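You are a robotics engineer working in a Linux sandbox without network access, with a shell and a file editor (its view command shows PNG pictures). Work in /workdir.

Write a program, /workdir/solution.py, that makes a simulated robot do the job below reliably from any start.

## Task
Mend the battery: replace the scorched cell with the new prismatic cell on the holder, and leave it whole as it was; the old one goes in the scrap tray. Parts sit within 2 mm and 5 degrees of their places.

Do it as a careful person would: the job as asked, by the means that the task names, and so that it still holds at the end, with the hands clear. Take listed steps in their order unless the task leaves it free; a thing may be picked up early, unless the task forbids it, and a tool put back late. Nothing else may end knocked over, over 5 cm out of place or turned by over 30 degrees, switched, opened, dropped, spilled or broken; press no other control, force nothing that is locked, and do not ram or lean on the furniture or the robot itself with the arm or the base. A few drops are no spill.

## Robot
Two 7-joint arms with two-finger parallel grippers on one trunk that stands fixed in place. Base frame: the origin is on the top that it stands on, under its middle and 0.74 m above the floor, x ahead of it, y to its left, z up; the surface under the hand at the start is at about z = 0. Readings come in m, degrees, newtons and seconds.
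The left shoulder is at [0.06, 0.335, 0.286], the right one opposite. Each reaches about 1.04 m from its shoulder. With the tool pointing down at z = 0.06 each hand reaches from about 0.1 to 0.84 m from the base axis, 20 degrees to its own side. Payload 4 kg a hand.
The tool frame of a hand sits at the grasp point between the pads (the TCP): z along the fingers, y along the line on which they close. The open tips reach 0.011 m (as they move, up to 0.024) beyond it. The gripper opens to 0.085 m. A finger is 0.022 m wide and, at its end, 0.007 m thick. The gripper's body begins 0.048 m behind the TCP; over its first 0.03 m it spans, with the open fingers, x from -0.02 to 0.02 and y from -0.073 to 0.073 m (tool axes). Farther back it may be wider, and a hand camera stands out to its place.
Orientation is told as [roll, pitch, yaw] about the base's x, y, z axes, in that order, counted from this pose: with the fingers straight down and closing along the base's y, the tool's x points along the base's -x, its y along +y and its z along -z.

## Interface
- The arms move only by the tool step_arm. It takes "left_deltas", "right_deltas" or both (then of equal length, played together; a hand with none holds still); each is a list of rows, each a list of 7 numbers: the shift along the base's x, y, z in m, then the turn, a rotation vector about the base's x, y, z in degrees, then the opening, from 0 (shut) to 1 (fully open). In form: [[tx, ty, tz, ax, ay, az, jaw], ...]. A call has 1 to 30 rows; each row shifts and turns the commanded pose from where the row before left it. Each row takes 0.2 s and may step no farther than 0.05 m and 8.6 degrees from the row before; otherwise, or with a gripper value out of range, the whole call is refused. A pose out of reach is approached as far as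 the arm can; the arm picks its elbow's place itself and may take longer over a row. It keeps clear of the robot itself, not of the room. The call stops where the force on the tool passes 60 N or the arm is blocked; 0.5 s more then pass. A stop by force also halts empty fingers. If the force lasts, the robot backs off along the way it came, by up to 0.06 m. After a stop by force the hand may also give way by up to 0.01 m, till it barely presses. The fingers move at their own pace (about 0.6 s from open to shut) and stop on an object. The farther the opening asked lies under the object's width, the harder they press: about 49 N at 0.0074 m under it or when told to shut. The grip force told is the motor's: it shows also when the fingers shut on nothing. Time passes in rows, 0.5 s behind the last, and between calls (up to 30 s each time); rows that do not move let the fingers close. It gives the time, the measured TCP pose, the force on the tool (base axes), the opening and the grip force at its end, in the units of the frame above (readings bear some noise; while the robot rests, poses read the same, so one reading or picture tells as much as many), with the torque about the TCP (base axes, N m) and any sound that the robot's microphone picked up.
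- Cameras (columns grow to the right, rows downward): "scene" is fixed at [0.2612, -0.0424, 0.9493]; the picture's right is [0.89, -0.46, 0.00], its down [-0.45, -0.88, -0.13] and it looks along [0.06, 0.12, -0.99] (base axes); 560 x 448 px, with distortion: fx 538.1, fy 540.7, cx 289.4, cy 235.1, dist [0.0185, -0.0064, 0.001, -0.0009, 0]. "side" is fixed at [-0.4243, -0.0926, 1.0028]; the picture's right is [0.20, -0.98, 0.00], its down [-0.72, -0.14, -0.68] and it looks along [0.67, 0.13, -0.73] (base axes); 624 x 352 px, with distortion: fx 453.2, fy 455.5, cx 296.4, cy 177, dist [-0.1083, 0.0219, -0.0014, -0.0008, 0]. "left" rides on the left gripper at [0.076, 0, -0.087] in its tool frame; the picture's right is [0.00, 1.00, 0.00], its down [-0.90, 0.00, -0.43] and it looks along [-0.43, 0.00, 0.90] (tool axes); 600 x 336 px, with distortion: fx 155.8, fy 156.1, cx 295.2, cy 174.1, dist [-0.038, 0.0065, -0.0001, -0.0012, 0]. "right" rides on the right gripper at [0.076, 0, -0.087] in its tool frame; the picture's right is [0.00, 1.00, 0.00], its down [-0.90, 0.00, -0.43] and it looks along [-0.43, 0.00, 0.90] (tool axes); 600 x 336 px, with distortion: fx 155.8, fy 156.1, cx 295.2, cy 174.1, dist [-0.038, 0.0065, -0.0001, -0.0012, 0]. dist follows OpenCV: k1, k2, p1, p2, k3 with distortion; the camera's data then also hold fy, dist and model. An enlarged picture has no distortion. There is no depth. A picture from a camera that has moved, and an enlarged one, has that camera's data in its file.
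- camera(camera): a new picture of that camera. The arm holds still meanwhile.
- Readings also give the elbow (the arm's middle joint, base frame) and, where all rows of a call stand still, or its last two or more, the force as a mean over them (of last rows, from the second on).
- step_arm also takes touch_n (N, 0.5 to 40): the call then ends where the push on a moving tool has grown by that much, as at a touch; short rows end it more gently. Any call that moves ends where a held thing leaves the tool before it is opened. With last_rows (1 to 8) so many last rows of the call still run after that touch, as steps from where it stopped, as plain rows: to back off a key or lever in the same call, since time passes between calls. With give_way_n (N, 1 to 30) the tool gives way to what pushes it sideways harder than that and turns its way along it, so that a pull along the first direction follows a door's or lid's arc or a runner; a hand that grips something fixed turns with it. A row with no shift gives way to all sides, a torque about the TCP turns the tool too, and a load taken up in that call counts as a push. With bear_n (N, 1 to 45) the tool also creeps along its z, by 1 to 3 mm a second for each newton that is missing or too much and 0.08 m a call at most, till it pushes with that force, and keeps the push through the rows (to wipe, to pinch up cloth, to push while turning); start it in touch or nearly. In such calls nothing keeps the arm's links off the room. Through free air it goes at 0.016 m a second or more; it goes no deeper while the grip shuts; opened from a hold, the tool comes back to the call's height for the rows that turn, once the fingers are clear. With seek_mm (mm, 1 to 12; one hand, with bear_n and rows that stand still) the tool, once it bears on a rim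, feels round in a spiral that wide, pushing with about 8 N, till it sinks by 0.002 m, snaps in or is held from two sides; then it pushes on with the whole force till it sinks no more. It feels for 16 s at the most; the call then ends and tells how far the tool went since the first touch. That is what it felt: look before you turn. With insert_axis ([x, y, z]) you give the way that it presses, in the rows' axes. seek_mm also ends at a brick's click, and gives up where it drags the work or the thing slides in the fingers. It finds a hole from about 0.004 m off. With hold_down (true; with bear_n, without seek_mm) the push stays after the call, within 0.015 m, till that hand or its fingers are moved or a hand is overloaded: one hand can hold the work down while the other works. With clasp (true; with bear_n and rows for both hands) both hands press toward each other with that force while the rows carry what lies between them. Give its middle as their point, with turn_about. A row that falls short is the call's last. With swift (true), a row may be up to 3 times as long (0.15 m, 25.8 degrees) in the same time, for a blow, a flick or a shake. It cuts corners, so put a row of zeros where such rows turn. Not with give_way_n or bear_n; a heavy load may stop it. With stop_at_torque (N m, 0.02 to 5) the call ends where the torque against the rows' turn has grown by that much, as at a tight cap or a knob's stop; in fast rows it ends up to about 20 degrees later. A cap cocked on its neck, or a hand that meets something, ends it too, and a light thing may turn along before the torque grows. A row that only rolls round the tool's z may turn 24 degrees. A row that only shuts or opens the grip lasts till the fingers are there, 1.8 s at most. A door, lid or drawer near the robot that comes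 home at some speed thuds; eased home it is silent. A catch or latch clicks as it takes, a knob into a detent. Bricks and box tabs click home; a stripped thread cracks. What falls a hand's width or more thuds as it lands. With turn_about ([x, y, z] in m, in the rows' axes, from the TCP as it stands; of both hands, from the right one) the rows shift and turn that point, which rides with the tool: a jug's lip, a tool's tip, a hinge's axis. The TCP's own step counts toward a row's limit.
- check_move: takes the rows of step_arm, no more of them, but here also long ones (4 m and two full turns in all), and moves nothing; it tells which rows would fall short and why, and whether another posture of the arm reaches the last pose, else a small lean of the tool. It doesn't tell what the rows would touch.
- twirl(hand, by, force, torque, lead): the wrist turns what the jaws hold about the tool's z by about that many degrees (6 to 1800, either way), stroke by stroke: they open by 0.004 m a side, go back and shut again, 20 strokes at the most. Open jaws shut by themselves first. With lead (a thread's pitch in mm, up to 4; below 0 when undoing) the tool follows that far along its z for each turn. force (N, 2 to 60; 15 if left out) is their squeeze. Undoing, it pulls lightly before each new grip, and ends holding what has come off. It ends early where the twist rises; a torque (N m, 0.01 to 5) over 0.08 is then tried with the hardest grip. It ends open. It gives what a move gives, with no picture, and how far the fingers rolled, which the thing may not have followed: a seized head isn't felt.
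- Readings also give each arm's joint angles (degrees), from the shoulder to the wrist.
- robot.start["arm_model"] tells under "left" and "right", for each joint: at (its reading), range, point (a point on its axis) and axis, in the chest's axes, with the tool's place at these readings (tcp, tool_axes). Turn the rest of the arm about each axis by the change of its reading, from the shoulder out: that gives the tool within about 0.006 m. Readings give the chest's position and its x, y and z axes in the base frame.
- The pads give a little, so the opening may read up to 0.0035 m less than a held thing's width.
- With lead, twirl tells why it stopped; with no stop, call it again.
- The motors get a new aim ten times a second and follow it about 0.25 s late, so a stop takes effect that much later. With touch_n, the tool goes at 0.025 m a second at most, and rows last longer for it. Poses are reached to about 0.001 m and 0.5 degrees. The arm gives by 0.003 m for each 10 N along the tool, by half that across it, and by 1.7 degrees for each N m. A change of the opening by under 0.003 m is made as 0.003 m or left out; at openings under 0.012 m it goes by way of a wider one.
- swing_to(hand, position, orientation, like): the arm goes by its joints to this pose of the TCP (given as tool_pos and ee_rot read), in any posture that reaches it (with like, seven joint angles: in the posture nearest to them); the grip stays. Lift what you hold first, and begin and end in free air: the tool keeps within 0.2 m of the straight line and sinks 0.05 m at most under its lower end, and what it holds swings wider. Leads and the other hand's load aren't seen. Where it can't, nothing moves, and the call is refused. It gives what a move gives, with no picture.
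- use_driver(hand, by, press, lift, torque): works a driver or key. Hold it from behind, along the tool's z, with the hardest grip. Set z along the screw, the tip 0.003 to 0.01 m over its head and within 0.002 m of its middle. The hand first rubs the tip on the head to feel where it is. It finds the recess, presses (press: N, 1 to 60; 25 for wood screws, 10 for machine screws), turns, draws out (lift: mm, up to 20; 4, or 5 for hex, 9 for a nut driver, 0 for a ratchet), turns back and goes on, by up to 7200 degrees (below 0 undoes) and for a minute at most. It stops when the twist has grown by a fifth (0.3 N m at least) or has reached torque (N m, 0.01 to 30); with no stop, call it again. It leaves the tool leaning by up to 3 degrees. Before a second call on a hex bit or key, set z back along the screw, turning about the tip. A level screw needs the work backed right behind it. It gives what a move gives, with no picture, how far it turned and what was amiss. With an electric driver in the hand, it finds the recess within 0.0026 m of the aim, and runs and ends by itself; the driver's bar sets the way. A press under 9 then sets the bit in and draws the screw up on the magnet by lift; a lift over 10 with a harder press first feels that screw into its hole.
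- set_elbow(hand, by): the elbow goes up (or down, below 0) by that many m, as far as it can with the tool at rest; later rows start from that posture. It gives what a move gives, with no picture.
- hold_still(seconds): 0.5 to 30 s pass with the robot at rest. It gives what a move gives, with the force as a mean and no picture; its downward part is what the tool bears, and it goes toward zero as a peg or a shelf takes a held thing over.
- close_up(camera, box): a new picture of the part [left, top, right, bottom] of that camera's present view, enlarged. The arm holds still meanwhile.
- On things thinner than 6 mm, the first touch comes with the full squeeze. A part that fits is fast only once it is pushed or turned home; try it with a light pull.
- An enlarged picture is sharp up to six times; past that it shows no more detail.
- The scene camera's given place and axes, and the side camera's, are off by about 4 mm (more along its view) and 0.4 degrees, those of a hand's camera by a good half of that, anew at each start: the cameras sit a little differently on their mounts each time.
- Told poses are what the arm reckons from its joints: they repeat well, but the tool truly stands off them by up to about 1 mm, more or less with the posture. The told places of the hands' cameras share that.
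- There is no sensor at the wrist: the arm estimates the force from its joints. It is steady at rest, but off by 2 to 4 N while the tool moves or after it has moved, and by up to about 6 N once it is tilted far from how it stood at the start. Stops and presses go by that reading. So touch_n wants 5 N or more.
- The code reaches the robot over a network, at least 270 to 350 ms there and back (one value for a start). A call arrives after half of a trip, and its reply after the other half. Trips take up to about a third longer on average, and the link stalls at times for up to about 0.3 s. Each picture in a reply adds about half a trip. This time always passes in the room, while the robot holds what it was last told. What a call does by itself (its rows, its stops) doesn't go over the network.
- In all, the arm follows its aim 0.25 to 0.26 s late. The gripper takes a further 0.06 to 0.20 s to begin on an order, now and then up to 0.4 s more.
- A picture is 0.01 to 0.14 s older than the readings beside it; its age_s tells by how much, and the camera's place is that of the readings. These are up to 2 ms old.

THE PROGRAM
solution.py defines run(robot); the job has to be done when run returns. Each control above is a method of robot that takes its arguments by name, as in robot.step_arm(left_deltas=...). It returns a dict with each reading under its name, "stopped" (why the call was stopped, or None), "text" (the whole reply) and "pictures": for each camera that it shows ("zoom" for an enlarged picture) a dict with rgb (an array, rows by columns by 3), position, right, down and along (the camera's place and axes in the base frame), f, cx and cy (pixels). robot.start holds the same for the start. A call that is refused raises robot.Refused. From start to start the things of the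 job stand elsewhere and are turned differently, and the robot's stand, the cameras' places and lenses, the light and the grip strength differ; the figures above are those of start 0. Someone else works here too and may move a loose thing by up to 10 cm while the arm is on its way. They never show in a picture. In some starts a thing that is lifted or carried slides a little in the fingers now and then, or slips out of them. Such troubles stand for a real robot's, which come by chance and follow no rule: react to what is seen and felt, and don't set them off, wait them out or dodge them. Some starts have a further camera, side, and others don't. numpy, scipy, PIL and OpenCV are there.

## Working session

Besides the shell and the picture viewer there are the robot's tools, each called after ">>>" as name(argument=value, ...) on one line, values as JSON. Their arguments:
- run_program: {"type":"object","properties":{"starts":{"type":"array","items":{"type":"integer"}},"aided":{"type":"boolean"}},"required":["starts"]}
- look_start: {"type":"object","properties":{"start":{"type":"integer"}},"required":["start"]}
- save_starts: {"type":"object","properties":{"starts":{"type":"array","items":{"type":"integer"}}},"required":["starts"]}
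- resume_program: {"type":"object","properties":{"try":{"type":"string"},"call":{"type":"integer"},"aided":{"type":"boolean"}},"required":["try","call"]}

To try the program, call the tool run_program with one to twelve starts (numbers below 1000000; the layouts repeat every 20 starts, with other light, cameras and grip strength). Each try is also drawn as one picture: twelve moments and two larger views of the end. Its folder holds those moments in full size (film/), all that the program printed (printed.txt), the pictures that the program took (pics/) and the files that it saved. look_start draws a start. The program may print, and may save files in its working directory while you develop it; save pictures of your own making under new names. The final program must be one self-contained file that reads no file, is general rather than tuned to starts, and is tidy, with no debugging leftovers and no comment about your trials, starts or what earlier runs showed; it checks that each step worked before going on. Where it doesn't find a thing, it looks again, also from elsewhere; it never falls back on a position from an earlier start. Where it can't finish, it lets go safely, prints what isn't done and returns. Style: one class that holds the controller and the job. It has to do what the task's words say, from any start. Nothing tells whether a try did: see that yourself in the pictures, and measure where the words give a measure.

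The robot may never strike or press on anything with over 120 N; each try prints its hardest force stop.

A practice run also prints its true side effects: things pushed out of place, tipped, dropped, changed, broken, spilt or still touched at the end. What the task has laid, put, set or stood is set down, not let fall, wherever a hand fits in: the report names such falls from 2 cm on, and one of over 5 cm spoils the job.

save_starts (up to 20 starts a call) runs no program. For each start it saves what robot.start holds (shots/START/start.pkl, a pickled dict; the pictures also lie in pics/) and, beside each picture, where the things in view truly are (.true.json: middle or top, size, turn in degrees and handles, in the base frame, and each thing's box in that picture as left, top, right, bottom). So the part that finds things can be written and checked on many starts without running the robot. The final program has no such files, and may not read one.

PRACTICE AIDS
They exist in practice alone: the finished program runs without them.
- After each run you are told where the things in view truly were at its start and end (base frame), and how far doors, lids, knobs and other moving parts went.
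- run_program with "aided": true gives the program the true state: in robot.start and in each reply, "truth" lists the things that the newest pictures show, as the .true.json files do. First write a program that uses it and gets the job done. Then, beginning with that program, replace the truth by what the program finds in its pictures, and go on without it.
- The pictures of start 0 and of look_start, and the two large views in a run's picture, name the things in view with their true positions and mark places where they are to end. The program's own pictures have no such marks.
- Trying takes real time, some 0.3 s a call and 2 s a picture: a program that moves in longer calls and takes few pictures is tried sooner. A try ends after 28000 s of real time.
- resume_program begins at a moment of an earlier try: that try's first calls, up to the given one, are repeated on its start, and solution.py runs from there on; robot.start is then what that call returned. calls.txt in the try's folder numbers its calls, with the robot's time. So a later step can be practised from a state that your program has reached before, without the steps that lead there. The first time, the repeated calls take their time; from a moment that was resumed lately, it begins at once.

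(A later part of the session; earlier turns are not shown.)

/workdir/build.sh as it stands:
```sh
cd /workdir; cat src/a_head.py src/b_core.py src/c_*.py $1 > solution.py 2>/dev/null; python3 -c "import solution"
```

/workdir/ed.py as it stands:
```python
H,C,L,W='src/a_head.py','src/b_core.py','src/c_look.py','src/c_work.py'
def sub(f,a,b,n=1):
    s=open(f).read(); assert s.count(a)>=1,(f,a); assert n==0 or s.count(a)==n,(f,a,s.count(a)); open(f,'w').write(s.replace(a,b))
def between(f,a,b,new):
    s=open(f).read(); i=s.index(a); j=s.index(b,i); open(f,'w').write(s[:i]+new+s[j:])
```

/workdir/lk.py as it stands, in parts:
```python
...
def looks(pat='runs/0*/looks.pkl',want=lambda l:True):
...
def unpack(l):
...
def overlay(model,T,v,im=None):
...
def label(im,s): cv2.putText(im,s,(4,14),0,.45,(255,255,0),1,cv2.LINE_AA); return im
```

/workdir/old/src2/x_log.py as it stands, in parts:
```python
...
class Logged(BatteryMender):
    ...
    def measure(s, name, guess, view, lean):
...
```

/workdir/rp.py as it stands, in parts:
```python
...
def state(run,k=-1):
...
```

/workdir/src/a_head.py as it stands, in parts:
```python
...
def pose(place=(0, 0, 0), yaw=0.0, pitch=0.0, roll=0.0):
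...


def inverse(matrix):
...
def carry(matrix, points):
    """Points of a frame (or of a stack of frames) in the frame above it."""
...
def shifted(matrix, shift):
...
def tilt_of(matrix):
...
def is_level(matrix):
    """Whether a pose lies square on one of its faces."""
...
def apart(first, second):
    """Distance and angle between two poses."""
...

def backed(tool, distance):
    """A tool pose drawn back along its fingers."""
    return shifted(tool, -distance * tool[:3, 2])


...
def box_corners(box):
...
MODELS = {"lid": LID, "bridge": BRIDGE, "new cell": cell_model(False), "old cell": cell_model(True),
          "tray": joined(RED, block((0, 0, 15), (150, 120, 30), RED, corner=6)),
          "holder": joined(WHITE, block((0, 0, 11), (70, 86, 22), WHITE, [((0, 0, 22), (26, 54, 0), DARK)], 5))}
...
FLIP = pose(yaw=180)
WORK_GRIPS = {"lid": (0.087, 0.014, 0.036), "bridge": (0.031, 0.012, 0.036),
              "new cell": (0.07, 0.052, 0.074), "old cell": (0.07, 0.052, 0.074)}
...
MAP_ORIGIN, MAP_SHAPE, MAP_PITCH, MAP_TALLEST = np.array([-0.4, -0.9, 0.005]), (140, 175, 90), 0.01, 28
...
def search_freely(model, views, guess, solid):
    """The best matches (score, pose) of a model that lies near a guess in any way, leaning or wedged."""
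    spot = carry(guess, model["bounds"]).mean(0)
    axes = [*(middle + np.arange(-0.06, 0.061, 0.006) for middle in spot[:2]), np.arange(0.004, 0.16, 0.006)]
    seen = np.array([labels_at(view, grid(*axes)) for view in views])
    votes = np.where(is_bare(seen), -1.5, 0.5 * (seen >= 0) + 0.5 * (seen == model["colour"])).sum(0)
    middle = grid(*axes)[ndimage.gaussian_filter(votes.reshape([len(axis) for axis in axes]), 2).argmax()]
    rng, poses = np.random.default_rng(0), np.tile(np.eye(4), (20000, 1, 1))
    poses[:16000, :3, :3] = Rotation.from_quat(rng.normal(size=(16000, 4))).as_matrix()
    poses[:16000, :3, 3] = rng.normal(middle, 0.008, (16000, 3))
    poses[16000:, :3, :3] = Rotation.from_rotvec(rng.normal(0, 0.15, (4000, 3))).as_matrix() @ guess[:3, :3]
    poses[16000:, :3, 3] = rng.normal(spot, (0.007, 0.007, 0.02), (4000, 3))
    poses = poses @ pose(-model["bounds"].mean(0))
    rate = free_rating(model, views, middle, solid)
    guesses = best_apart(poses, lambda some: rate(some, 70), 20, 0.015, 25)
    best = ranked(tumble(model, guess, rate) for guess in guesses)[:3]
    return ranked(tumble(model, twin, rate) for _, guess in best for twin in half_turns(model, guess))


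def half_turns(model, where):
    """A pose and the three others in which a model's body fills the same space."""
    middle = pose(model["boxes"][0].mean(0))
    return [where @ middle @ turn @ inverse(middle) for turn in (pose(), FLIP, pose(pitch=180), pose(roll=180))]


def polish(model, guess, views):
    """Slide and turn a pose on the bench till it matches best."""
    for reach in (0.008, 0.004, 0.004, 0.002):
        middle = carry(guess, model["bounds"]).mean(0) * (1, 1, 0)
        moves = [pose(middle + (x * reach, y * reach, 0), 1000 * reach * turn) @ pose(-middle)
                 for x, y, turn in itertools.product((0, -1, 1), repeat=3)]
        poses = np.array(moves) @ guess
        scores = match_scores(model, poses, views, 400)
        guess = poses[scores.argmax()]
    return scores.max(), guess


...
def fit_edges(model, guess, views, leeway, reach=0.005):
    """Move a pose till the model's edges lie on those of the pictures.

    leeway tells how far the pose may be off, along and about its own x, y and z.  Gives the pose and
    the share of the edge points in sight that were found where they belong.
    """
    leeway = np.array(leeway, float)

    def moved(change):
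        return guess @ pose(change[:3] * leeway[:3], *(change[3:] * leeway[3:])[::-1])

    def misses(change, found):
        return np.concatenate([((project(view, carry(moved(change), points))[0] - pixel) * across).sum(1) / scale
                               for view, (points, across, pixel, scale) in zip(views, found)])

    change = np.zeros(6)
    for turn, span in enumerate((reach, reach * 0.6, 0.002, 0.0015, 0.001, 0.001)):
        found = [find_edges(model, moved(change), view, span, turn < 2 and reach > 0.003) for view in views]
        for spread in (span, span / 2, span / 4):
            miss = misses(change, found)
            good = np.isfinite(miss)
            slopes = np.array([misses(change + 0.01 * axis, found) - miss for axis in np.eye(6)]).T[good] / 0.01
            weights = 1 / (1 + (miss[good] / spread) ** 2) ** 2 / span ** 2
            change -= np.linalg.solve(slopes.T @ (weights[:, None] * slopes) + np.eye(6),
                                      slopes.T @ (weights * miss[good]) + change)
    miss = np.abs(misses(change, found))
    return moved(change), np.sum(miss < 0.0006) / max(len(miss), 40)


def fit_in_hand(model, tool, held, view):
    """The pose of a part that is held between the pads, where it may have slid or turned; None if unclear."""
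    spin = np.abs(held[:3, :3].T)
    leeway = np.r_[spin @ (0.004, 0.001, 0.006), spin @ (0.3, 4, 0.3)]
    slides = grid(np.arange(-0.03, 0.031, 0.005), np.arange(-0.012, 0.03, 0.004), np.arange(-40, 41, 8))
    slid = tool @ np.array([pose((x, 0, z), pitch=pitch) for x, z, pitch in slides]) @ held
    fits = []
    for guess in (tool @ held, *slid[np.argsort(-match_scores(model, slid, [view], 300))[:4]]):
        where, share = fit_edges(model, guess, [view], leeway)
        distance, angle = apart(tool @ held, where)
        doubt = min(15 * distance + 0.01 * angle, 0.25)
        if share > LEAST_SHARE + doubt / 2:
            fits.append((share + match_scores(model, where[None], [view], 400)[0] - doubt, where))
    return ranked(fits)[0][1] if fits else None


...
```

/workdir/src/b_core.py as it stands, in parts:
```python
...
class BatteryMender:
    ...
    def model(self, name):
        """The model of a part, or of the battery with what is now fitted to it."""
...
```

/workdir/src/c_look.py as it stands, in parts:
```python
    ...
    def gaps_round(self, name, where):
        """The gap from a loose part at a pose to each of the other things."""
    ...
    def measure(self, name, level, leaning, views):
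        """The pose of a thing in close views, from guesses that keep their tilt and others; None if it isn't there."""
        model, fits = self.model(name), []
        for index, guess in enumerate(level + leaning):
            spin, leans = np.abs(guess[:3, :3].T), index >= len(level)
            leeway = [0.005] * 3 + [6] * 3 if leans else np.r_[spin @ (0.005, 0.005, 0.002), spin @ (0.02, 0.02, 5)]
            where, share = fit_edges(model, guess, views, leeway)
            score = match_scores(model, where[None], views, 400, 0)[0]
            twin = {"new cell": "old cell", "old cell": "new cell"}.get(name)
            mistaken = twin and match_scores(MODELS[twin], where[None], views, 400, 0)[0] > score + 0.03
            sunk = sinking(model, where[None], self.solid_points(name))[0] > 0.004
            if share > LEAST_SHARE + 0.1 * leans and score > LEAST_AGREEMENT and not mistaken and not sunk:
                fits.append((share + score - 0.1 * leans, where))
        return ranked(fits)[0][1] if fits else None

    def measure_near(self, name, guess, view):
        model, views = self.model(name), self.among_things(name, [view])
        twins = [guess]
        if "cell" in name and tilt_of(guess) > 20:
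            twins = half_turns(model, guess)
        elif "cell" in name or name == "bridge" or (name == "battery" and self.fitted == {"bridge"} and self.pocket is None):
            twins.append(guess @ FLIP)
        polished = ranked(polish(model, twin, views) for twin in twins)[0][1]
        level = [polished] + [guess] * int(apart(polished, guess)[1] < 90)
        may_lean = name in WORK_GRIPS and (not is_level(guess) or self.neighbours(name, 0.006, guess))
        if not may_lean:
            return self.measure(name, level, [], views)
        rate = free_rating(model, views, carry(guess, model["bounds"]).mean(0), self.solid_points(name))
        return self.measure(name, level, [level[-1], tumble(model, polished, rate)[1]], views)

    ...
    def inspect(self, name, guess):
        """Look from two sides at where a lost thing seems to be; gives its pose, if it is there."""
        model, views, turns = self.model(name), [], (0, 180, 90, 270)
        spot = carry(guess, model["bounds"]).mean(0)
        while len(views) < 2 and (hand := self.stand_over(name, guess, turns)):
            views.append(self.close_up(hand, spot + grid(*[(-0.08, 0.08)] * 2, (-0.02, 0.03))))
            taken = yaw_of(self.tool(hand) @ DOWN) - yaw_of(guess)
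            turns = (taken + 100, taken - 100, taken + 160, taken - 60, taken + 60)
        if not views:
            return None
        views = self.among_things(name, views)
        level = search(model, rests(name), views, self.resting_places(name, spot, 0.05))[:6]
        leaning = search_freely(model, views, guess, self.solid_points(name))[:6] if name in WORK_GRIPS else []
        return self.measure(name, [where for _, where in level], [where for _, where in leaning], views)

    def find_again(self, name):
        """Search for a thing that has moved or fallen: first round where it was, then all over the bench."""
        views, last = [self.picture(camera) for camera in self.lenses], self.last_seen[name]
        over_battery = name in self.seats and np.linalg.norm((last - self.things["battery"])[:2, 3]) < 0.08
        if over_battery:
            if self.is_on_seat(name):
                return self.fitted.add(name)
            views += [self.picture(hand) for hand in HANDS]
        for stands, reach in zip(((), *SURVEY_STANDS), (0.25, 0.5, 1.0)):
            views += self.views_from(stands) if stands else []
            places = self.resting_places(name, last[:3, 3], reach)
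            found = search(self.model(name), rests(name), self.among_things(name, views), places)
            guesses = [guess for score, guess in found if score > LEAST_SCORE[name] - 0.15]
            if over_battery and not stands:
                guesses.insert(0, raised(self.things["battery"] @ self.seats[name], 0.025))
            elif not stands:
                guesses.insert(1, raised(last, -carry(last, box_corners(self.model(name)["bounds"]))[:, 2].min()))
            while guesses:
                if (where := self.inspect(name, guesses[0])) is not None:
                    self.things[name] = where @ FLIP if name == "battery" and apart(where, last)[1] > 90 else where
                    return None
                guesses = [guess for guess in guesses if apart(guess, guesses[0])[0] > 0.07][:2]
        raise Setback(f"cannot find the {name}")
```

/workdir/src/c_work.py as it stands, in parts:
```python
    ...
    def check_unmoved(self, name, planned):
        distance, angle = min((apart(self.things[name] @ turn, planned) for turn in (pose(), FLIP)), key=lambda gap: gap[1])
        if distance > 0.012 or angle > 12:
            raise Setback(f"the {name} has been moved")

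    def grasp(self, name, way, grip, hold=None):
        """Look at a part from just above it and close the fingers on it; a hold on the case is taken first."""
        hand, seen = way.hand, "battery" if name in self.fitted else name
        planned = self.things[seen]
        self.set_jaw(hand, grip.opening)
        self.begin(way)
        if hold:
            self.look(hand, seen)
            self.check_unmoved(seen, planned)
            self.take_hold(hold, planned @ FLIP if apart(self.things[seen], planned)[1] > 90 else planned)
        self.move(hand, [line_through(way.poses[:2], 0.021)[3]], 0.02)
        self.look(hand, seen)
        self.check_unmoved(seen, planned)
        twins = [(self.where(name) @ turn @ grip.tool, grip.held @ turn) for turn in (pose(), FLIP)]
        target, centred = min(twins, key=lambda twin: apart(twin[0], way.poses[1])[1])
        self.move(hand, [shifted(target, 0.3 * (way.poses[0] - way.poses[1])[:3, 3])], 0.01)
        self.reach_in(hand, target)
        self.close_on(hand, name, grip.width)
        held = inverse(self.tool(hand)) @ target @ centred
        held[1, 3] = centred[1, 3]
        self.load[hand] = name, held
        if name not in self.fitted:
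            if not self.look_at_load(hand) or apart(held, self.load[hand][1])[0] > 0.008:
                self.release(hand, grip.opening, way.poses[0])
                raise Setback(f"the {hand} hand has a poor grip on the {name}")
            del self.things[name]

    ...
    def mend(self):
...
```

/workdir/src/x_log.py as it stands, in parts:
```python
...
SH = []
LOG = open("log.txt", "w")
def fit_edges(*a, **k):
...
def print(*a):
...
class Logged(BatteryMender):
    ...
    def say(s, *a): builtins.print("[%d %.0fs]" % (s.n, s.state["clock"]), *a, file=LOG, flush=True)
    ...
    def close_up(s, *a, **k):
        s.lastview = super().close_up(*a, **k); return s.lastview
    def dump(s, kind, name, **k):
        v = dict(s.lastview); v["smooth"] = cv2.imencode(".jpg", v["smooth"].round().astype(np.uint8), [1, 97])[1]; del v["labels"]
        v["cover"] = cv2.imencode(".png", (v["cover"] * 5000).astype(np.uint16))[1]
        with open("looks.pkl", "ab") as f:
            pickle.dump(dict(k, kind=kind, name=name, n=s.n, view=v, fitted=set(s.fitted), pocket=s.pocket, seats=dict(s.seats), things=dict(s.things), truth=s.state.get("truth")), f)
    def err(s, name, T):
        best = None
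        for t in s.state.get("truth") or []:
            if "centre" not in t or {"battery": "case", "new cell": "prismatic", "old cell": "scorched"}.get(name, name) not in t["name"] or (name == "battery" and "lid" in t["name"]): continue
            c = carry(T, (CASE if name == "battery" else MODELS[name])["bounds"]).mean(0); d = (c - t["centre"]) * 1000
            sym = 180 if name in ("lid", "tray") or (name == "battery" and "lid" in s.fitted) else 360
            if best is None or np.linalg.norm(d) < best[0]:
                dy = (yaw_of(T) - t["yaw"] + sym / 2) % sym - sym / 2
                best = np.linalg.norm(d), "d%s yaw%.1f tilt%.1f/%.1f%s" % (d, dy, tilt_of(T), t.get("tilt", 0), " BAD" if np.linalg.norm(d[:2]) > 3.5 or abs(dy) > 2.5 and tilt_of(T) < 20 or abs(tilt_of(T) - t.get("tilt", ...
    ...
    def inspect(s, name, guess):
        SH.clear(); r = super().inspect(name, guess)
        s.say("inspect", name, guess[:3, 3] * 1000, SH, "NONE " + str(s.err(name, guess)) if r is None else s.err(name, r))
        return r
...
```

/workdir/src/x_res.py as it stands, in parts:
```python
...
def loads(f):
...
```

```bash
cd /workdir && sleep 10; grep -- '->' o2.txt; export OMP_NUM_THREADS=1; timeout 560 python3 t.py look 2>&1 | grep -v "022_start23.*tray" | cut -c1-200
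```

```text
  -> (np.float64(1.5573951978039982), np.float64(1.0835611509164567))
  -> (np.float64(0.6037749146017536), np.float64(0.9279544019554744))
  -> (np.float64(6.0705642605433034), np.float64(0.6236494957816379))
018_start15 236 bridge [0.09, 0.11, 0.03] sc -0.07 err None | guess [196.07  46.41  84.51  50.16   0.  ] | old False
022_start20 65 lid [0.95, 0.95, 0.98, 0.99] sc 0.64 err [ 0.45 -0.41  1.25  0.    3.  ] | guess [-1.37  2.13  1.1   0.    3.  ] | old [ 0.45 -0.41  1.27  0.    3.  ]
022_start20 267 lid [0.93, 0.93, 1.0, 1.0] sc 0.64 err [-0.07 -0.36  2.19  0.    3.  ] | guess [-1.37  0.13  1.1   0.    3.  ] | old [-0.06 -0.36  2.2   0.    3.  ]
022_start20 276 lid [0.94, 0.94, 1.0, 1.0] sc 0.54 err [-1.14 -1.23  1.    0.    3.02] | guess [-0.06 -0.36  2.2   0.    3.  ] | old [-1.15 -1.21  1.02  0.    3.  ]
022_start20 298 lid [0.33, 0.68] sc 0.55 err [ 3.4  12.52 -0.25  0.    0.  ] | guess [-1. 10.  0.  0. -0.] | old [ 3.37 12.51 -0.25  0.    0.  ]
022_start20 303 lid [0.03, 0.28] sc 0.65 err None | guess [ 3.37 12.51 -0.25  0.    0.  ] | old False
022_start20 365 battery [0.4, 0.4] sc 0.72 err [ 0.4   0.41 -0.52  0.17  0.  ] | guess [ 0.11 -0.5  -2.01  0.51  0.  ] | old [ 0.4   0.4  -0.53  0.16  0.  ]
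022_start32 143 tray [0.77, 0.59] sc 0.68 err [ 1.44  4.08  1.   -0.7   0.  ] | guess [-5. -0. -0. -0.  0.] | old [ 1.41  4.08  1.14 -0.69  0.  ]
022_start33 245 new cell [0.09, 0.0] sc 0.15 err None | guess [-18. -19.  32.   0.  90.] | old False
023_start22 152 old cell [0.46, 0.47, 0.47] sc 0.34 err [  0.33   0.13   0.19 179.99   0.  ] | guess [ 1.  0. -0.  0.  0.] | old [ 0.3  -0.29  0.86 -0.64  0.  ]
023_start23 237 bridge [0.32] sc 0.13 err [  22.09  -26.51    0.15 -179.98    0.  ] | guess [ 25.64 -45.66   1.3    0.93   0.  ] | old False
025_start25 289 tray [0.94, 0.96] sc 0.59 err [-0.84 -1.15  3.54 -0.36  0.  ] | guess [-0.21 -0.95  2.2  -0.27  0.  ] | old [-0.84 -1.07  3.35 -0.34  0.  ]
025_start25 390 lid [0.68, 0.67] sc 0.54 err [ 1.74 -1.94  2.71  0.   -0.  ] | guess [ 2. -1.  0.  0. -0.] | old False
025_start29 217 battery [0.35, 0.35] sc 0.21 err [ 0.86 -0.55 -0.28  0.12  0.  ] | guess [ 0.84 -0.16 -0.57 -0.02  0.  ] | old [ 0.85 -0.51 -0.34  0.13  0.  ]
025_start29 228 battery [0.43, 0.43] sc 0.25 err [ 0.47  0.08 -0.4  -0.07  0.  ] | guess [ 0.85  0.49 -0.34  0.13  0.  ] | old [ 0.48  0.09 -0.4  -0.09  0.  ]
025_start29 237 battery [0.17, 0.34] sc 0.18 err [-0.21  0.9  -0.39  0.82  0.  ] | guess [ 0.48  1.09 -0.4   0.91  0.  ] | old [-0.17  0.93 -0.63  0.8   0.  ]
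battery 273 rms [0.66 0.61 0.56 0.43 0.  ] share [0.34 0.57 0.66] score [0.18 0.32 0.48]
lid 48 rms [0.83 1.91 1.1  0.25 0.76] share [0.5  0.62 0.7 ] score [0.49 0.6  0.74]
bridge 57 rms [ 2.99  3.57  0.61 23.84  0.38] share [0.32 0.9  0.97] score [0.13 0.69 0.71]
tray 57 rms [0.81 0.9  1.63 0.26 0.  ] share [0.68 0.9  0.98] score [0.18 0.58 0.68]
old cell 21 rms [ 0.62  0.51  1.4  39.28  0.58] share [0.47 0.62 0.79] score [0.34 0.43 0.52]
new cell 51 rms [0.89 0.77 1.02 0.37 0.2 ] share [0.59 0.75 0.87] score [0.6  0.63 0.66]
```

```bash
cd /workdir && python3 - <<'EOF'
from ed import *
sub(L,'''        if "cell" in name and tilt_of(guess) > 20:''','''        if name != "bridge" and tilt_of(guess) > 20:''')
EOF
python3 -c "
from lk import *
print([(s['n'],s['setbacks']) for s in loads('runs/025_start34/states.pkl')])"; echo "025_start34 163 3:8" > res.txt; sh build.sh "src/x_log.py src/x_res.py"
```

```text
[(39, 0), (89, 0), (135, 0), (137, 0), (163, 1), (240, 2), (245, 3), (247, 4), (249, 5), (251, 6), (253, 7), (260, 8), (262, 9), (267, 10), (269, 11)]
```

>>> resume_program(try="025_start34", call=163, aided=true)

```text
start 34: the program ran to its end; ended at 1343 s after 421 calls; force stops 0; side effects: none; picture: runs/026_start34/film.png
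truly, at the start (base frame, m): battery case middle [0.241, 0.092, 0.031], turned 154.0 degrees; prismatic cell middle [0.096, 0.013, 0.044], turned 142.0 degrees; battery case lid middle [0.241, 0.092, 0.087], turned 154.0 degrees; scrap tray top [0.509, 0.156, 0.004], turned -135.0 degrees; leaflet middle [0.585, -0.142, 0.133], turned -136.0 degrees; scrap tray middle [0.509, 0.156, 0.015], turned -135.0 degrees; holder middle [0.148, -0.177, 0.011], turned -135.0 degrees
truly, at the end (base frame, m): battery case middle [0.243, 0.094, 0.031], turned 155.0 degrees; prismatic cell middle [0.281, 0.076, 0.048], turned 154.0 degrees; prismatic cell middle [0.255, 0.088, 0.048], turned -25.0 degrees; prismatic cell middle [0.231, 0.1, 0.048], turned 154.0 degrees; prismatic cell middle [0.205, 0.112, 0.048], turned -25.0 degrees; contact bridge middle [0.243, 0.094, 0.095], turned 154.0 degrees; battery case lid middle [0.243, 0.094, 0.087], turned 154.0 degrees; scorched cell middle [0.51, 0.155, 0.048], turned -135.0 degrees; scrap tray top [0.51, 0.155, 0.004], turned -135.0 degrees; scrap tray middle [0.51, 0.155, 0.015], turned -135.0 degrees; leaflet middle [0.585, -0.142, 0.133], turned -136.0 degrees; holder middle [0.148, -0.177, 0.011], turned -135.0 degrees
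```

```bash
cd /workdir && grep -v "   z " runs/026_start34/log.txt | cut -c1-200 | head -60
```

```text
[163 323s] == scrap_old_cell  2
[173 339s] find_again old cell on seat TRUE [([0.227, 0.094, 0.083], 154.0, 9)]
[179 354s] look battery [0.43, 0.44] moved 0.6 d[ 0.1 -0.5  0.6] yaw0.5 tilt0.0/0.0
[184 362s] close right case 60.0 lean 38 [-0.9 -0.6  1.2] 48.6
[187 364s] look battery [0.38, 0.38] moved 0.5 d[-0.1  0.6  0.1] yaw0.5 tilt0.0/0.0
Setback: the left hand met something on its way in
[200 394s] look battery [0.42, 0.42] moved 0.5 d[ 0.4 -0.5  0. ] yaw0.5 tilt0.0/0.0
[206 404s] close right case 60.0 lean 46 [-0.8 -0.7  2.2] 48.8
[209 407s] look battery [0.63, 0.63] moved 0.3 d[ 0.2  0.6 -0.2] yaw-0.5 tilt0.0/0.0
[215 416s] close left old cell 52.0 lean 12 [-3.5 -1.1 -0.3] 48.4
[227 445s] look tray [1.0, 1.0] moved 2.7 d[ 0.7 -0.1  1.3] yaw-0.2 tilt0.0/0.0
[230 455s] load left old cell [0.82, 0.82, 0.81, 0.8, 0.82]  slid [ 0.2 -0.1 -1.3] [ 0.  -0.8 -0. ] d[0.5 0.4 1.1] yaw0.1 tilt0.8/0.0
[235 465s] lower left old cell 0.0 [ 0.1 -0.8] [-0.1 -2.1 -2.6] at 0.51 0.15
[238 468s] look old cell [0.84, 0.82, 0.95, 0.94] moved 0.8 d[0.5 0.5 1.3] yaw-0.2 tilt0.7/0.0
[239 468s] look tray [1.0, 1.0] moved 0.6 d[0.2 1.  1.2] yaw0.1 tilt0.0/0.0
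[239 468s] == fit new cell  
[243 482s] look new cell [0.69, 0.77] moved 3.0 d[0.9 1.7 0.1] yaw-0.1 tilt0.0/0.0
[249 491s] close right new cell 24.0 lean 20 [ 0.7 -1.1  0.4] 49.1
[250 491s] load right new cell [0.77, 0.77, 0.52, 0.6, 0.75]  slid [-2.7 -0.3  1.7] [-0.   0.4  0. ] d[-1.  -1.1 -0.6] yaw-0.1 tilt0.4/0.0
[254 503s] load right new cell [0.67, 0.64, 0.38, 0.43, 0.48]  slid [-0.4  0.1  0.1] [ 0.  -1.6  0. ] d[ 0.1 -1.  -0.8] yaw-0.6 tilt1.5/0.0
[257 510s] lower right new cell -0.1 [0.8 0.7] [-0.4  0.5 -1.8] at 0.45 0.02
[260 514s] look new cell [0.92, 0.92] moved 2.8 d[-0.8  1.7  0.4] yaw-0.2 tilt0.0/0.0
[264 522s] look new cell [0.92, 0.91] moved 1.7 d[0.4 0.6 0.8] yaw-0.1 tilt0.0/0.0
[268 529s] close right new cell 52.0 lean 0 [-0.9 -1.   1.5] 48.4
[269 529s] load right new cell [0.76, 0.76, 0.71, 0.73, 0.81]  slid [-0.6  0.2 -0.5] [-0.  -0.6  0. ] d[ 0.2 -0.1  1.3] yaw-0.1 tilt0.6/0.0
[272 536s] look battery [0.66, 0.67] moved 1.2 d[-0.1 -0.3 -0. ] yaw-0.4 tilt0.0/0.0
[273 536s] load right new cell [0.91, 0.91, 0.88, 0.93, 0.91]  slid [-0.2 -0.1  0.1] [ 0.  -0.2 -0. ] d[ 0.5 -0.5  1. ] yaw-0.5 tilt0.2/1.0
[278 544s] load right new cell [0.9, 0.9, 0.89, 0.89, 0.9]  slid [0.3 0.  0.2] [-0.   0.4  0. ] d[ 0.1 -0.5  1.2] yaw-0.4 tilt0.6/1.0
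[284 556s] lower right new cell 1.4 [-0.  -0.3] [-0.4 -1.5 -2. ] at 0.23 0.10
[292 566s] look battery [0.63, 0.63] moved 0.6 d[-0.3  0.1  0.3] yaw-0.6 tilt0.0/0.0
[292 566s] == fit bridge  
[296 573s] look bridge [1.0, 1.0] moved 0.7 d[0.3 0.2 0.2] yaw0.2 tilt0.0/0.0
[302 582s] close right bridge 12.0 lean 0 [ 0.5 -0.3  0.7] 48.3
[303 582s] load right bridge [0.9, 0.57, 0.91, 0.54, 0.91]  slid [ 0.1  0.  -0.2] [-0.   0.6  0.1] d[ 0.  -0.3  0.3] yaw0.1 tilt0.6/0.0
[306 589s] look battery [0.66, 0.66] moved 0.8 d[-0.5 -0.5 -0.2] yaw-0.5 tilt0.0/0.0
[307 589s] load right bridge [0.92, 0.59, 0.92, 0.92, 0.92]  slid [-0.  -0.   0.4] [-0.   0.1  0.1] d[-0.4 -0.6  0.2] yaw0.5 tilt0.1/1.0
[311 595s] load right bridge [0.94, 0.74, 0.94, 0.94, 0.89]  slid [ 0.3  0.1 -0.3] [-0.  -0.   0.1] d[ 0.4 -0.7  0.1] yaw0.4 tilt0.2/1.0
[317 604s] lower right bridge 1.3 [0.1 0.8] [-0.5 -1.3  1.7] at 0.24 0.09
[324 613s]     step_arm   ['heard: snap']
[328 618s] look battery [0.72, 0.72] moved 1.4 d[ 0.5 -0.7  0.3] yaw-0.8 tilt0.0/0.0
[328 618s] == fit lid  
[335 636s] look lid [0.01, 0.0] NONE d[ 35.3 -62.9  -0.7] yaw1.6 tilt0.0/0.0 BAD
Setback: the lid is not where it was
[346 656s] inspect lid [260. -62.   0.] [0.57, 0.57, 0.29, 0.78, 0.51, 0.12, 0.57, 0.55, 0.55, 0.55, 0.55, 0.56] d[  1.7   7.2 -12.2] yaw0.1 tilt90.0/0.0 BAD
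[346 656s] find_again lid (array([249.3, -85.1,  26.8]), 90, (), 'd[  1.7   7.2 -12.2] yaw0.1 tilt90.0/0.0 BAD') TRUE [([0.265, -0.058, 0.039], 153.0, 0)]
[358 711s] look lid [0.84] moved 61.9 d[ -5.1  -6.2 -12.4] yaw0.0 tilt90.0/0.0 BAD
Setback: the lid has been moved
[362 734s] look lid [0.84, 0.84] moved 0.2 d[ -5.2  -6.1 -12.2] yaw0.0 tilt90.0/0.0 BAD
[368 744s] close right lid 60.0 lean 50 [ 0.3 -1.5  1.7] 48.0
[369 744s] load right lid [0.61, 0.25, 0.27, 0.27, 0.37]  slid [ 4.9 -0.1  4.1] [-0.1  0.1  0.2] d[  0.9  -8.8 -11.2] yaw-0.1 tilt90.1/0.0 BAD
[372 751s] load right lid [0.41, 0.18, 0.25, 0.31, 0.3]  slid [-0.1 -0.4  4.7] [ 0.1 -1.  -0.1] d[  5.4 -16.3   2.7] yaw-1.2 tilt25.3/90.0 BAD
[377 761s] lower right lid -5.4 [0.2 0.1] [ 1.7 -0.8  1.8] at 0.30 -0.27
[381 766s] look lid [0.03, 0.04] NONE d[ 11.3 -46.5 -17.5] yaw17.8 tilt0.0/90.0 BAD
Setback: the lid is not where it was
[407 831s] inspect lid [ 299.7 -312.5   67.8] [0.16, 0.16, 0.67, 0.06, 0.03, 0.11, 0.68, 0.69, 0.69, 0.69, 0.69, 0.67] d[-0.3  0.4 -0.3] yaw-0.2 tilt90.0/90.0
[407 831s] find_again lid (array([ 282.2, -232.4,   29.7]), 90, (), 'd[-0.3  0.4 -0.3] yaw-0.2 tilt90.0/90.0') TRUE [([0.321, -0.233, 0.03], 90.0, 90)]
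[415 880s] look lid [0.55, 0.87] moved 1.1 d[-0.9 -0.2  0.2] yaw0.0 tilt90.0/90.0
[421 890s] close left lid 60.8 lean 62 [-4.  -1.7 -1.2] 48.8
[422 890s] load left lid [0.62, 0.09, 0.09, 0.34, 0.33]  slid [-0.1 -0.5  0.9] [-0.1 -0.1  0. ] d[-1.1 -1.  -0. ] yaw0.1 tilt89.9/90.0
[430 913s] load left lid [0.5, 0.16, 0.28, 0.3, 0.1]  slid [ 1.1  0.2 -0.8] [0.  1.1 0.1] d[-0.4  1.   0.3] yaw0.8 tilt25.4/25.0
```

```bash
cd /workdir && grep -v "   z " runs/026_start34/log.txt | cut -c1-200 | sed -n '61,100p'; ls runs/026_start34/pics | grep png | awk -F_ '$1>160 && $1<215' | tr '\n' ' '; python3 -c "
from lk import *
print([(s['n'],s['setbacks']) for s in loads('runs/026_start34/states.pkl')])"
```

```text
[435 922s] lower left lid -1.5 [ 1.2 -1.1] [-1.8 -0.3 -0.5] at 0.29 -0.14
[439 927s] look lid [0.09, 0.0] NONE d[ 14.9  13.  -22.5] yaw-5.1 tilt0.0/25.0 BAD
Setback: the lid is not where it was
[453 958s] inspect lid [ 282.2 -162.6   30. ] [0.11, 0.28, 0.07, 0.41, 0.14, 0.12, 0.24, 0.36, 0.28, 0.15, 0.22, 0.21] d[ -9.9  -3.2 -12.1] yaw-0.7 tilt90.0/0.0 BAD
[453 958s] find_again lid (array([328.1, -97.7,  26.9]), 90, (), 'd[ -9.9  -3.2 -12.1] yaw-0.7 tilt90.0/0.0 BAD') TRUE [([0.319, -0.128, 0.039], 151.0, 0)]
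[458 1003s] look lid [0.84] moved 5.8 d[ -4.4  -5.6 -13. ] yaw-0.3 tilt90.0/0.0 BAD
[462 1010s] close left lid 60.0 lean 50 [-3.2 -0.2 -0.1] 48.8
[463 1010s] load left lid [0.52, 0.25, 0.23, 0.28, 0.18]  slid [ 0.6 -0.2 -0.4] [-0.1  1.5  0.1] d[ -5.3  -5.3 -12.3] yaw-0.4 tilt90.0/0.0 BAD
[471 1031s] load left lid [0.31, 0.12, 0.09, 0.14, 0.16] NONE slid [0. 0. 0.] [0. 0. 0.] d[-11.3  -3.2   7. ] yaw1.5 tilt24.9/91.0 BAD
[476 1040s] lower left lid -0.9 [ 0.5 -0.3] [-4.4 -0.1 -1.4] at 0.27 -0.07
[480 1045s] look lid [0.08, 0.07] NONE d[-38.1 -26.3 -17.5] yaw20.5 tilt0.0/90.0 BAD
Setback: the lid is not where it was
[491 1062s] inspect lid [12.2  9.6 67.8] [0.06, 0.0, 0.0, 0.08, 0.01, 0.01, 0.04, 0.06, 0.06, 0.05, 0.06, 0.04] NONE d[-284.3   52.2  -19.4] yaw18.0 tilt144.0/90.0 BAD
[496 1087s] inspect lid [236.9 -71.3   0. ] [0.19, 0.19, 0.68, 0.17, 0.05, 0.16, 0.2, 0.18, 0.2, 0.2, 0.14, 0.12] d[-0.3  2.6 -2.3] yaw0.4 tilt90.0/90.0
[496 1087s] find_again lid (array([235.6, -19.7,  27.7]), 90, ('battery',), 'd[-0.3  2.6 -2.3] yaw0.4 tilt90.0/90.0') TRUE [([0.274, -0.028, 0.03], 81.0, 90)]
[505 1137s] look lid [0.28, 0.29, 0.49] moved 68.1 d[-10.4   2.    8.3] yaw-5.7 tilt90.2/90.0 BAD
Setback: the lid has been moved
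[510 1168s] look lid [0.23, 0.85, 0.85] moved 67.8 d[-0.7  1.  -0.6] yaw0.4 tilt90.1/90.0
Setback: the lid has been moved
[518 1211s] look lid [0.66] moved 2.1 d[-0.8 -0.1  1.1] yaw0.5 tilt90.1/90.0
[524 1221s] close left lid 61.2 lean 50 [-1.5  2.4  1.1] 48.7
[525 1221s] load left lid [0.79, 0.78, 0.78, 0.77, 0.43]  slid [-1.1 -0.3  2.3] [ 0.   3.  -0.1] d[-0.8  1.  -1.3] yaw0.5 tilt90.1/90.0
[533 1241s] load left lid [0.41, 0.34, 0.19, 0.33, 0.26]  slid [ 0.3  0.2 -0.5] [-0.1 -0.3  0.1] d[-1.5  0.  -0.5] yaw3.5 tilt24.9/25.0
[536 1248s] lower left lid -0.7 [ 0.3 -0.4] [-3.4  2.3 -1. ] at 0.32 -0.08
[540 1253s] look lid [0.16, 0.0] NONE d[-18.6  11.9  -0.5] yaw13.7 tilt0.0/0.0 BAD
Setback: the lid is not where it was
[549 1274s] inspect lid [ 306. -104.    0.] [0.74, 0.74, 0.74, 0.74, 0.36, 0.24, 0.73, 0.73, 0.71, 0.71, 0.72, 0.72] d[-0.1 -0.5 -0.7] yaw-0.1 tilt0.0/0.0
[549 1274s] find_again lid (array([ 307.9, -103.5,   -0.2]), 0, (), 'd[-0.1 -0.5 -0.7] yaw-0.1 tilt0.0/0.0') TRUE [([0.308, -0.103, 0.039], -102.0, 0)]
[553 1292s] look lid [0.75, 0.75] moved 1.0 d[-0.   0.5 -0.7] yaw-0.1 tilt0.0/0.0
[558 1300s] close right lid 14.0 lean 15 [ 1.5 -1.2  1.5] 48.8
[559 1300s] load right lid [0.91, 0.91, 0.24, 0.22, 0.61]  slid [-0.2  0.2 -0.1] [0.  0.3 0. ] d[-0.1  0.1 -0.6] yaw-0.2 tilt0.3/0.0
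[562 1308s] look battery [0.68, 0.67] moved 0.8 d[ 0.7 -1.4  0.5] yaw-0.9 tilt0.0/0.0
[563 1308s] load right lid [0.89, 0.59, 0.34, 0.89, 0.89]  slid [ 0.   0.1 -0.1] [ 0.  -0.   0.1] d[ 1.1 -0.1  0.2] yaw-0.6 tilt0.4/1.0
[568 1315s] load right lid [0.91, 0.91, 0.34, 0.1, 0.91]  slid [0. 0. 0.] [-0.   0.   0.1] d[ 0.9 -0.2 -0.1] yaw0.3 tilt0.3/0.0
[574 1326s] lower right lid 0.9 [-0.3  0.9] [ 0.2 -1.1  0.4] at 0.24 0.09
[579 1332s]     step_arm   ['heard: snap']
[583 1337s] look battery [0.72, 0.72] moved 1.2 d[ 1.  -0.4 -0.1] yaw-0.8 tilt0.0/0.0
[583 1337s] == clear_hands  
202_scene.png 203_right.png 204_left.png 205_side.png 208_zoom.png [(163, 0), (190, 1), (239, 0), (292, 0), (328, 0), (335, 1), (358, 2), (381, 3), (439, 4),
```

```bash
cd /workdir && ls runs/026_start34/pics | grep zoom.png | tr '\n' ' '; cat > t9.py <<'EOF'
from lk import *
ims=[]
for l in looks('runs/026_start34/looks.pkl',lambda l:l['name']=='lid' and l['kind']=='look' and l['n']>340):
    v=unpack(l); T=l['result'] if l['result'] is not None else l['guess']
    ims.append(label(overlay(MODELS['lid'],T,v),str(l['n'])))
ims=[cv2.resize(i,None,fx=.75,fy=.75,interpolation=cv2.INTER_AREA) for i in ims[:12]]
cv2.imwrite('v/a.png',np.vstack([np.hstack(ims[i:i+3]) for i in range(0,len(ims)-2,3)])[...,::-1])
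EOF
python3 t9.py
```

```text
208_zoom.png 215_zoom.png 223_zoom.png 238_zoom.png 247_zoom.png 267_zoom.png 270_zoom.png 279_zoom.png 280_zoom.png 285_zoom.png 292_zoom.png 296_zoom.png 303_zoom.png 307_zoom.png 312_zoom.png 316_zoom.png 317_zoom.png 322_zoom.png 337_zoom.png 341_zoom.png 348_zoom.png 351_zoom.png 352_zoom.png 356_zoom.png 374_zoom.png 382_zoom.png 388_zoom.png 393_zoom.png 406_zoom.png 411_zoom.png 418_zoom.png 421_zoom.png 430_zoom.png 449_zoom.png 457_zoom.png 466_zoom.png 473_zoom.png 482_zoom.png 491_zoom.png 497_zoom.png 505_zoom.png 511_zoom.png 516_zoom.png 524_zoom.png 534_zoom.png 543_zoom.png 545_zoom.png 547_zoom.png 550_zoom.png 560_zoom.png 565_zoom.png 574_zoom.png 581_zoom.png 589_zoom.png 596_zoom.png 603_zoom.png 605_zoom.png 609_zoom.png 615_zoom.png 618_zoom.png 619_zoom.png 624_zoom.png 640_zoom.png 
```

View /workdir/v/a.png

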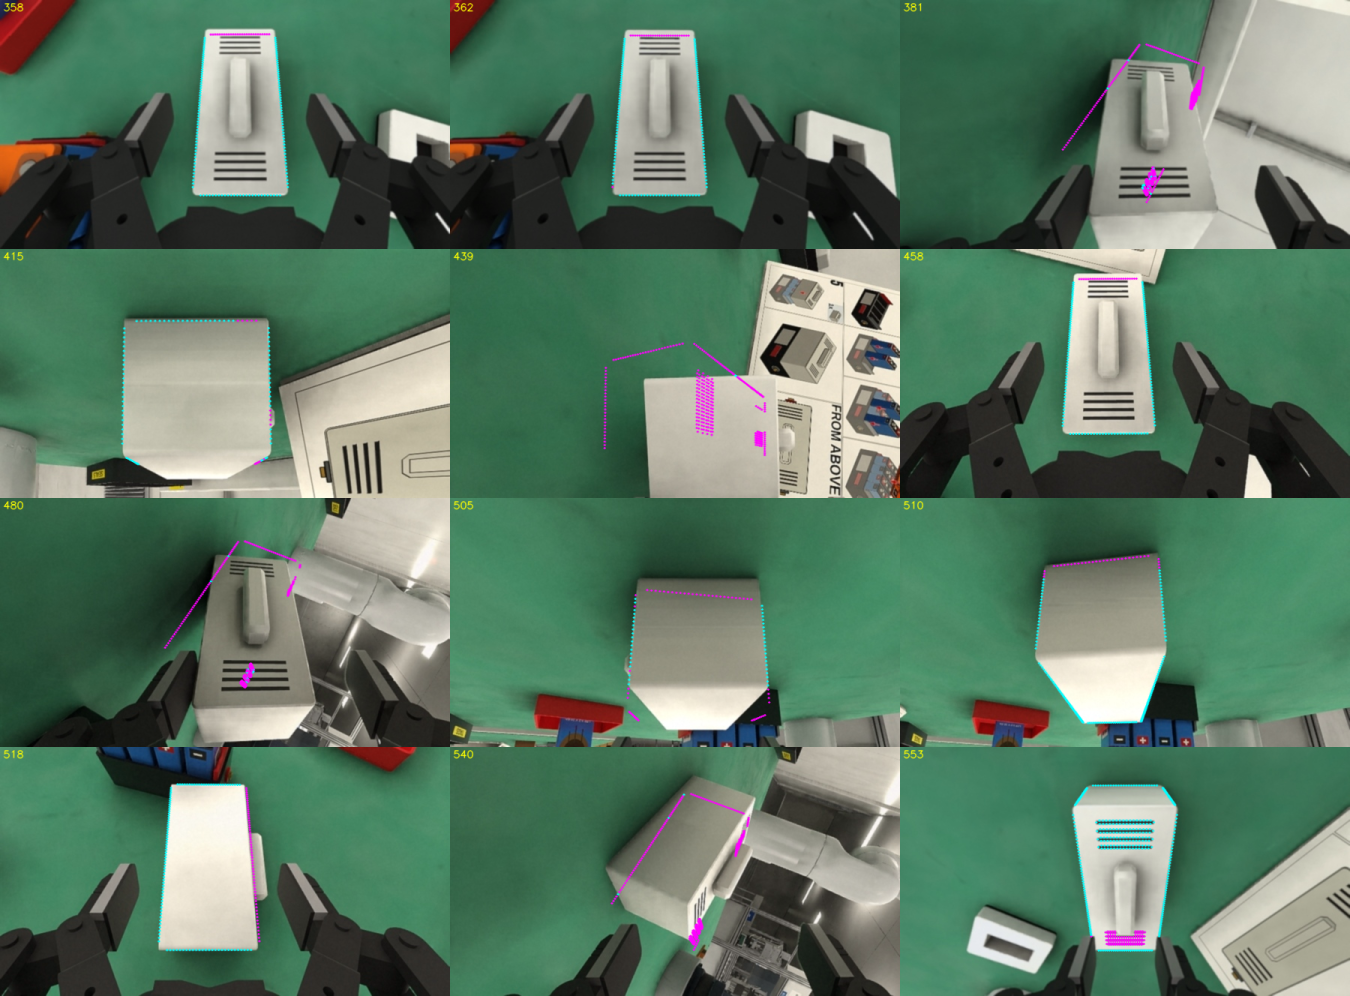

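```bash
cd /workdir && python3 - <<'EOF'
from ed import *
sub(L,'''        if name != "bridge" and tilt_of(guess) > 20:
            twins = half_turns(model, guess)''','''        if "cell" in name and tilt_of(guess) > 20:
            twins = look_alikes(model, guess)''')
between(H,'def half_turns(','def polish','''def look_alikes(model, where):
    """A pose and three others in which a model's body fills about the same space."""
    middle, (_, width, height) = pose(model["boxes"][0].mean(0)), np.ptp(model["boxes"][0], axis=0)
    turns = [pose(roll=90), pose(roll=-90)] if abs(width - height) < 0.004 else [FLIP, pose(pitch=180)]
    return [where @ middle @ turn @ inverse(middle) for turn in (pose(), pose(roll=180), *turns)]


''')
sub(H,'half_turns','look_alikes',0)
sub(H,'''Gives the pose and
    the share of the edge points in sight that were found where they belong.''','''Gives the pose, and
    the share and the number of the edge points in sight that were found where they belong.''')
sub(H,'''    miss = np.abs(misses(change, found))
    return moved(change), np.sum(miss < 0.0006) / max(len(miss), 40)''','''    hits = np.abs(misses(change, found)) < 0.0006
    return moved(change), hits.sum() / max(len(hits), 40), hits.sum()''')
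sub(H,'where, share = fit_edges(model, guess, [view], leeway)','where, share, _ = fit_edges(model, guess, [view], leeway)')
sub(L,'where, share = fit_edges(model, guess, views, leeway)','where, share, hits = fit_edges(model, guess, views, leeway)')
sub(L,'fits.append((share + score - 0.1 * leans, where))','fits.append((np.log(hits) + share / 2 + score - 0.15 * leans, where))')
sub(L,'''        return self.measure(name, [where for _, where in level], [where for _, where in leaning], views)
''','''        where = self.measure(name, [where for _, where in level], [where for _, where in leaning], views)
        if where is None or name not in WORK_GRIPS or not is_level(where):
            return where
        twins = [stood_like(model, twin, where) for twin in look_alikes(model, where)]
        return self.measure(name, twins, [], views)
''') if 0 else None
sub(L,'''        return self.measure(name, [where for _, where in level], [where for _, where in leaning], views)
''','''        where = self.measure(name, [where for _, where in level], [where for _, where in leaning], views)
        if where is None or name not in WORK_GRIPS:
            return where
        twins = look_alikes(model, where)
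        return self.measure(name, twins, [], views) if is_level(where) else self.measure(name, twins[:1], twins, views)
''')
X='src/x_log.py'
between(X,'    def dump(s, kind','    def err(s','''    def pack(s, v):
        v = dict(v); v["smooth"] = cv2.imencode(".jpg", v["smooth"].round().astype(np.uint8), [1, 97])[1]; del v["labels"]
        v["cover"] = cv2.imencode(".png", (v["cover"] * 5000).astype(np.uint16))[1]; return v
    def dump(s, kind, name, **k):
        with open("looks.pkl", "ab") as f:
            pickle.dump(dict(k, kind=kind, name=name, n=s.n, view=s.pack(s.lastview), fitted=set(s.fitted), pocket=s.pocket, seats=dict(s.seats), things=dict(s.things), truth=s.state.get("truth")), f)
''')
sub(X,'s.lastview = super().close_up(*a, **k); return s.lastview','s.lastview = super().close_up(*a, **k); s.recent.append(s.lastview); del s.recent[:-2]; return s.lastview')
sub(X,'    n = 0\n','    n = 0\n    recent = []\n')
sub(X,'''        SH.clear(); r = super().inspect(name, guess)
''','''        SH.clear(); s.recent.clear(); r = super().inspect(name, guess)
        if s.recent: s.dump("inspect", name, guess=guess, result=r, views=[s.pack(v) for v in s.recent])
''')
for f in ('t5.py','t8.py'): sub(f,'w2,sh=','w2,sh,_=')
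EOF
sed -n '333,337p' runs/026_start34/calls.txt; head -2 runs/026_start34/calls.txt; echo "026_start34 335 6:7" > res.txt; sh build.sh "src/x_log.py src/x_res.py"
```

```text
333 634.4 s step_arm
334 636.0 s step_arm
335 636.3 s close_up
336 636.8 s camera
337 637.3 s camera
1 0.2 s camera
2 0.7 s camera
```

>>> resume_program(try="026_start34", call=335, aided=true)

```text
start 34: the program ran to its end; ended at 717 s after 45 calls; force stops 0; side effects: none; picture: runs/027_start34/film.png
truly, at the start (base frame, m): battery case middle [0.241, 0.092, 0.031], turned 154.0 degrees; prismatic cell middle [0.096, 0.013, 0.044], turned 142.0 degrees; battery case lid middle [0.241, 0.092, 0.087], turned 154.0 degrees; scrap tray top [0.509, 0.156, 0.004], turned -135.0 degrees; leaflet middle [0.585, -0.142, 0.133], turned -136.0 degrees; scrap tray middle [0.509, 0.156, 0.015], turned -135.0 degrees; holder middle [0.148, -0.177, 0.011], turned -135.0 degrees
truly, at the end (base frame, m): battery case middle [0.243, 0.094, 0.031], turned 154.0 degrees; prismatic cell middle [0.281, 0.076, 0.048], turned 154.0 degrees; prismatic cell middle [0.255, 0.088, 0.048], turned -26.0 degrees; prismatic cell middle [0.231, 0.1, 0.048], turned 154.0 degrees; prismatic cell middle [0.205, 0.113, 0.048], turned -26.0 degrees; contact bridge middle [0.243, 0.094, 0.095], turned 154.0 degrees; battery case lid middle [0.243, 0.094, 0.087], turned -26.0 degrees; scorched cell middle [0.51, 0.155, 0.048], turned -135.0 degrees; scrap tray top [0.51, 0.155, 0.004], turned -135.0 degrees; scrap tray middle [0.51, 0.155, 0.015], turned -135.0 degrees; holder middle [0.148, -0.177, 0.011], turned -135.0 degrees; leaflet middle [0.585, -0.142, 0.133], turned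 -136.0 degrees
```

```bash
cd /workdir && grep -v "   z " runs/027_start34/log.txt | cut -c1-250 | head -30
```

```text
[335 636s] == fit lid  
[343 647s] inspect lid [262. -62.   0.] [0.39, 0.39, 0.39, 0.27, 0.81, 0.81, 0.36, 0.36, 0.36, 0.67, 0.53, 0.66, 0.39, 0.86, 0.81, 0.81] d[-0.6  0.  -1.1] yaw-0.1 tilt0.0/0.0
[343 647s] find_again lid (array([264.4, -58. ,  -0.6]), 0, (), 'd[-0.6  0.  -1.1] yaw-0.1 tilt0.0/0.0') TRUE [([0.265, -0.058, 0.039], 153.0, 0)]
[347 664s] look lid [0.64, 0.64] moved 0.9 d[ 0.1 -0.6 -0.9] yaw-0.0 tilt0.0/0.0
[352 672s] close right lid 14.0 lean 0 [ 0.7 -1.1  1.1] 48.8
[353 672s] load right lid [0.77, 0.77, 0.77, 0.77, 0.49]  slid [ 0.6  0.2 -0.1] [0.  0.3 0. ] d[ 0.5 -0.6 -0.8] yaw-0.0 tilt0.3/0.0
[359 688s] look battery [0.66, 0.65] moved 1.0 d[-0.1 -0.2  0.9] yaw-1.0 tilt0.0/0.0
[360 688s] load right lid [0.73, 0.43, 0.33, 0.38, 0.47]  slid [-0.5  0.  -0.3] [-0.  -0.5  0. ] d[-0.   0.4 -0.1] yaw0.0 tilt0.3/0.0
[365 695s] load right lid [0.77, 0.77, 0.64, 0.79, 0.42]  slid [ 0.4 -0.   0.3] [-0.   0.3  0. ] d[-0.4 -0.3 -0.3] yaw0.0 tilt0.0/0.0
[371 706s] lower right lid 0.4 [-0.3  0.2] [ 0.8 -0.4  1.4] at 0.24 0.09
[376 712s]     step_arm   ['heard: snap']
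[380 717s] look battery [0.73, 0.73] moved 0.9 d[-0.1  0.4  0.2] yaw0.1 tilt0.0/0.0
```

```bash
cd /workdir && python3 - <<'EOF'
from ed import *
sub(L,'''                    self.things[name] = where @ FLIP if name == "battery" and apart(where, last)[1] > 90 else where
''','''                    self.things[name] = nearer_way_round(where, last) if name in ("battery", "lid") else where
''')
sub(H,'''def backed(tool, distance):''','''def nearer_way_round(where, other):
    """A pose or the same turned end for end, whichever is more like another."""
    return min(where, where @ FLIP, key=lambda each: apart(each, other)[1])


def backed(tool, distance):''')
sub(W,'''        distance, angle = min((apart(self.things[name] @ turn, planned) for turn in (pose(), FLIP)), key=lambda gap: gap[1])
''','''        distance, angle = apart(nearer_way_round(self.things[name], planned), planned)
''')
sub(W,'planned @ FLIP if apart(self.things[seen], planned)[1] > 90 else planned','nearer_way_round(planned, self.things[seen])')
EOF
cat > src/x_shift.py <<'EOF'

class Shifter(Logged):
    """practice only: the belief about the battery or the tray is put off, as if it had been moved"""
    def attempt(s, step, *a):
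        if not hasattr(s, "dice"):
            s.dice = np.random.default_rng(int(s.robot.start["pictures"]["scene"]["rgb"].sum()) % 2**31); s.k = 0
            s.when = [(int(s.dice.integers(1, 4)), "battery"), (int(s.dice.integers(5, 8)), "battery"), (4, "tray")]
        for k, name in s.when:
            for _ in range(200 * (k == s.k)):
                old = s.things[name]; d = pose(yaw=s.dice.uniform(0, 360))[:3, 0] * s.dice.uniform(0.04, 0.09)
                new = shifted(old @ pose(yaw=s.dice.uniform(-15, 15)), d)
                cells = (carry(new, box_corners(s.model(name)["bounds"]))[:, :2] - MAP_ORIGIN[:2]) / MAP_PITCH
                if min(s.gaps_round(name, new).values()) > 0.02 and ndimage.map_coordinates(s.elbow_room, cells.T, order=1).min() > 0.02:
                    s.things[name] = new; s.say("DROP-SHIFT", name, d * 1000); break
        s.k += 1
        return super().attempt(step, *a)
def run(robot):
    m = Shifter(robot)
    pickle.dump(dict(robot.start), open("start.pkl", "wb"))
    try: m.mend()
    except Exception: builtins.print(traceback.format_exc()); builtins.print(traceback.format_exc(), file=LOG, flush=True)
EOF
sh build.sh "src/x_log.py src/x_shift.py"
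```

```text
(no output)
```

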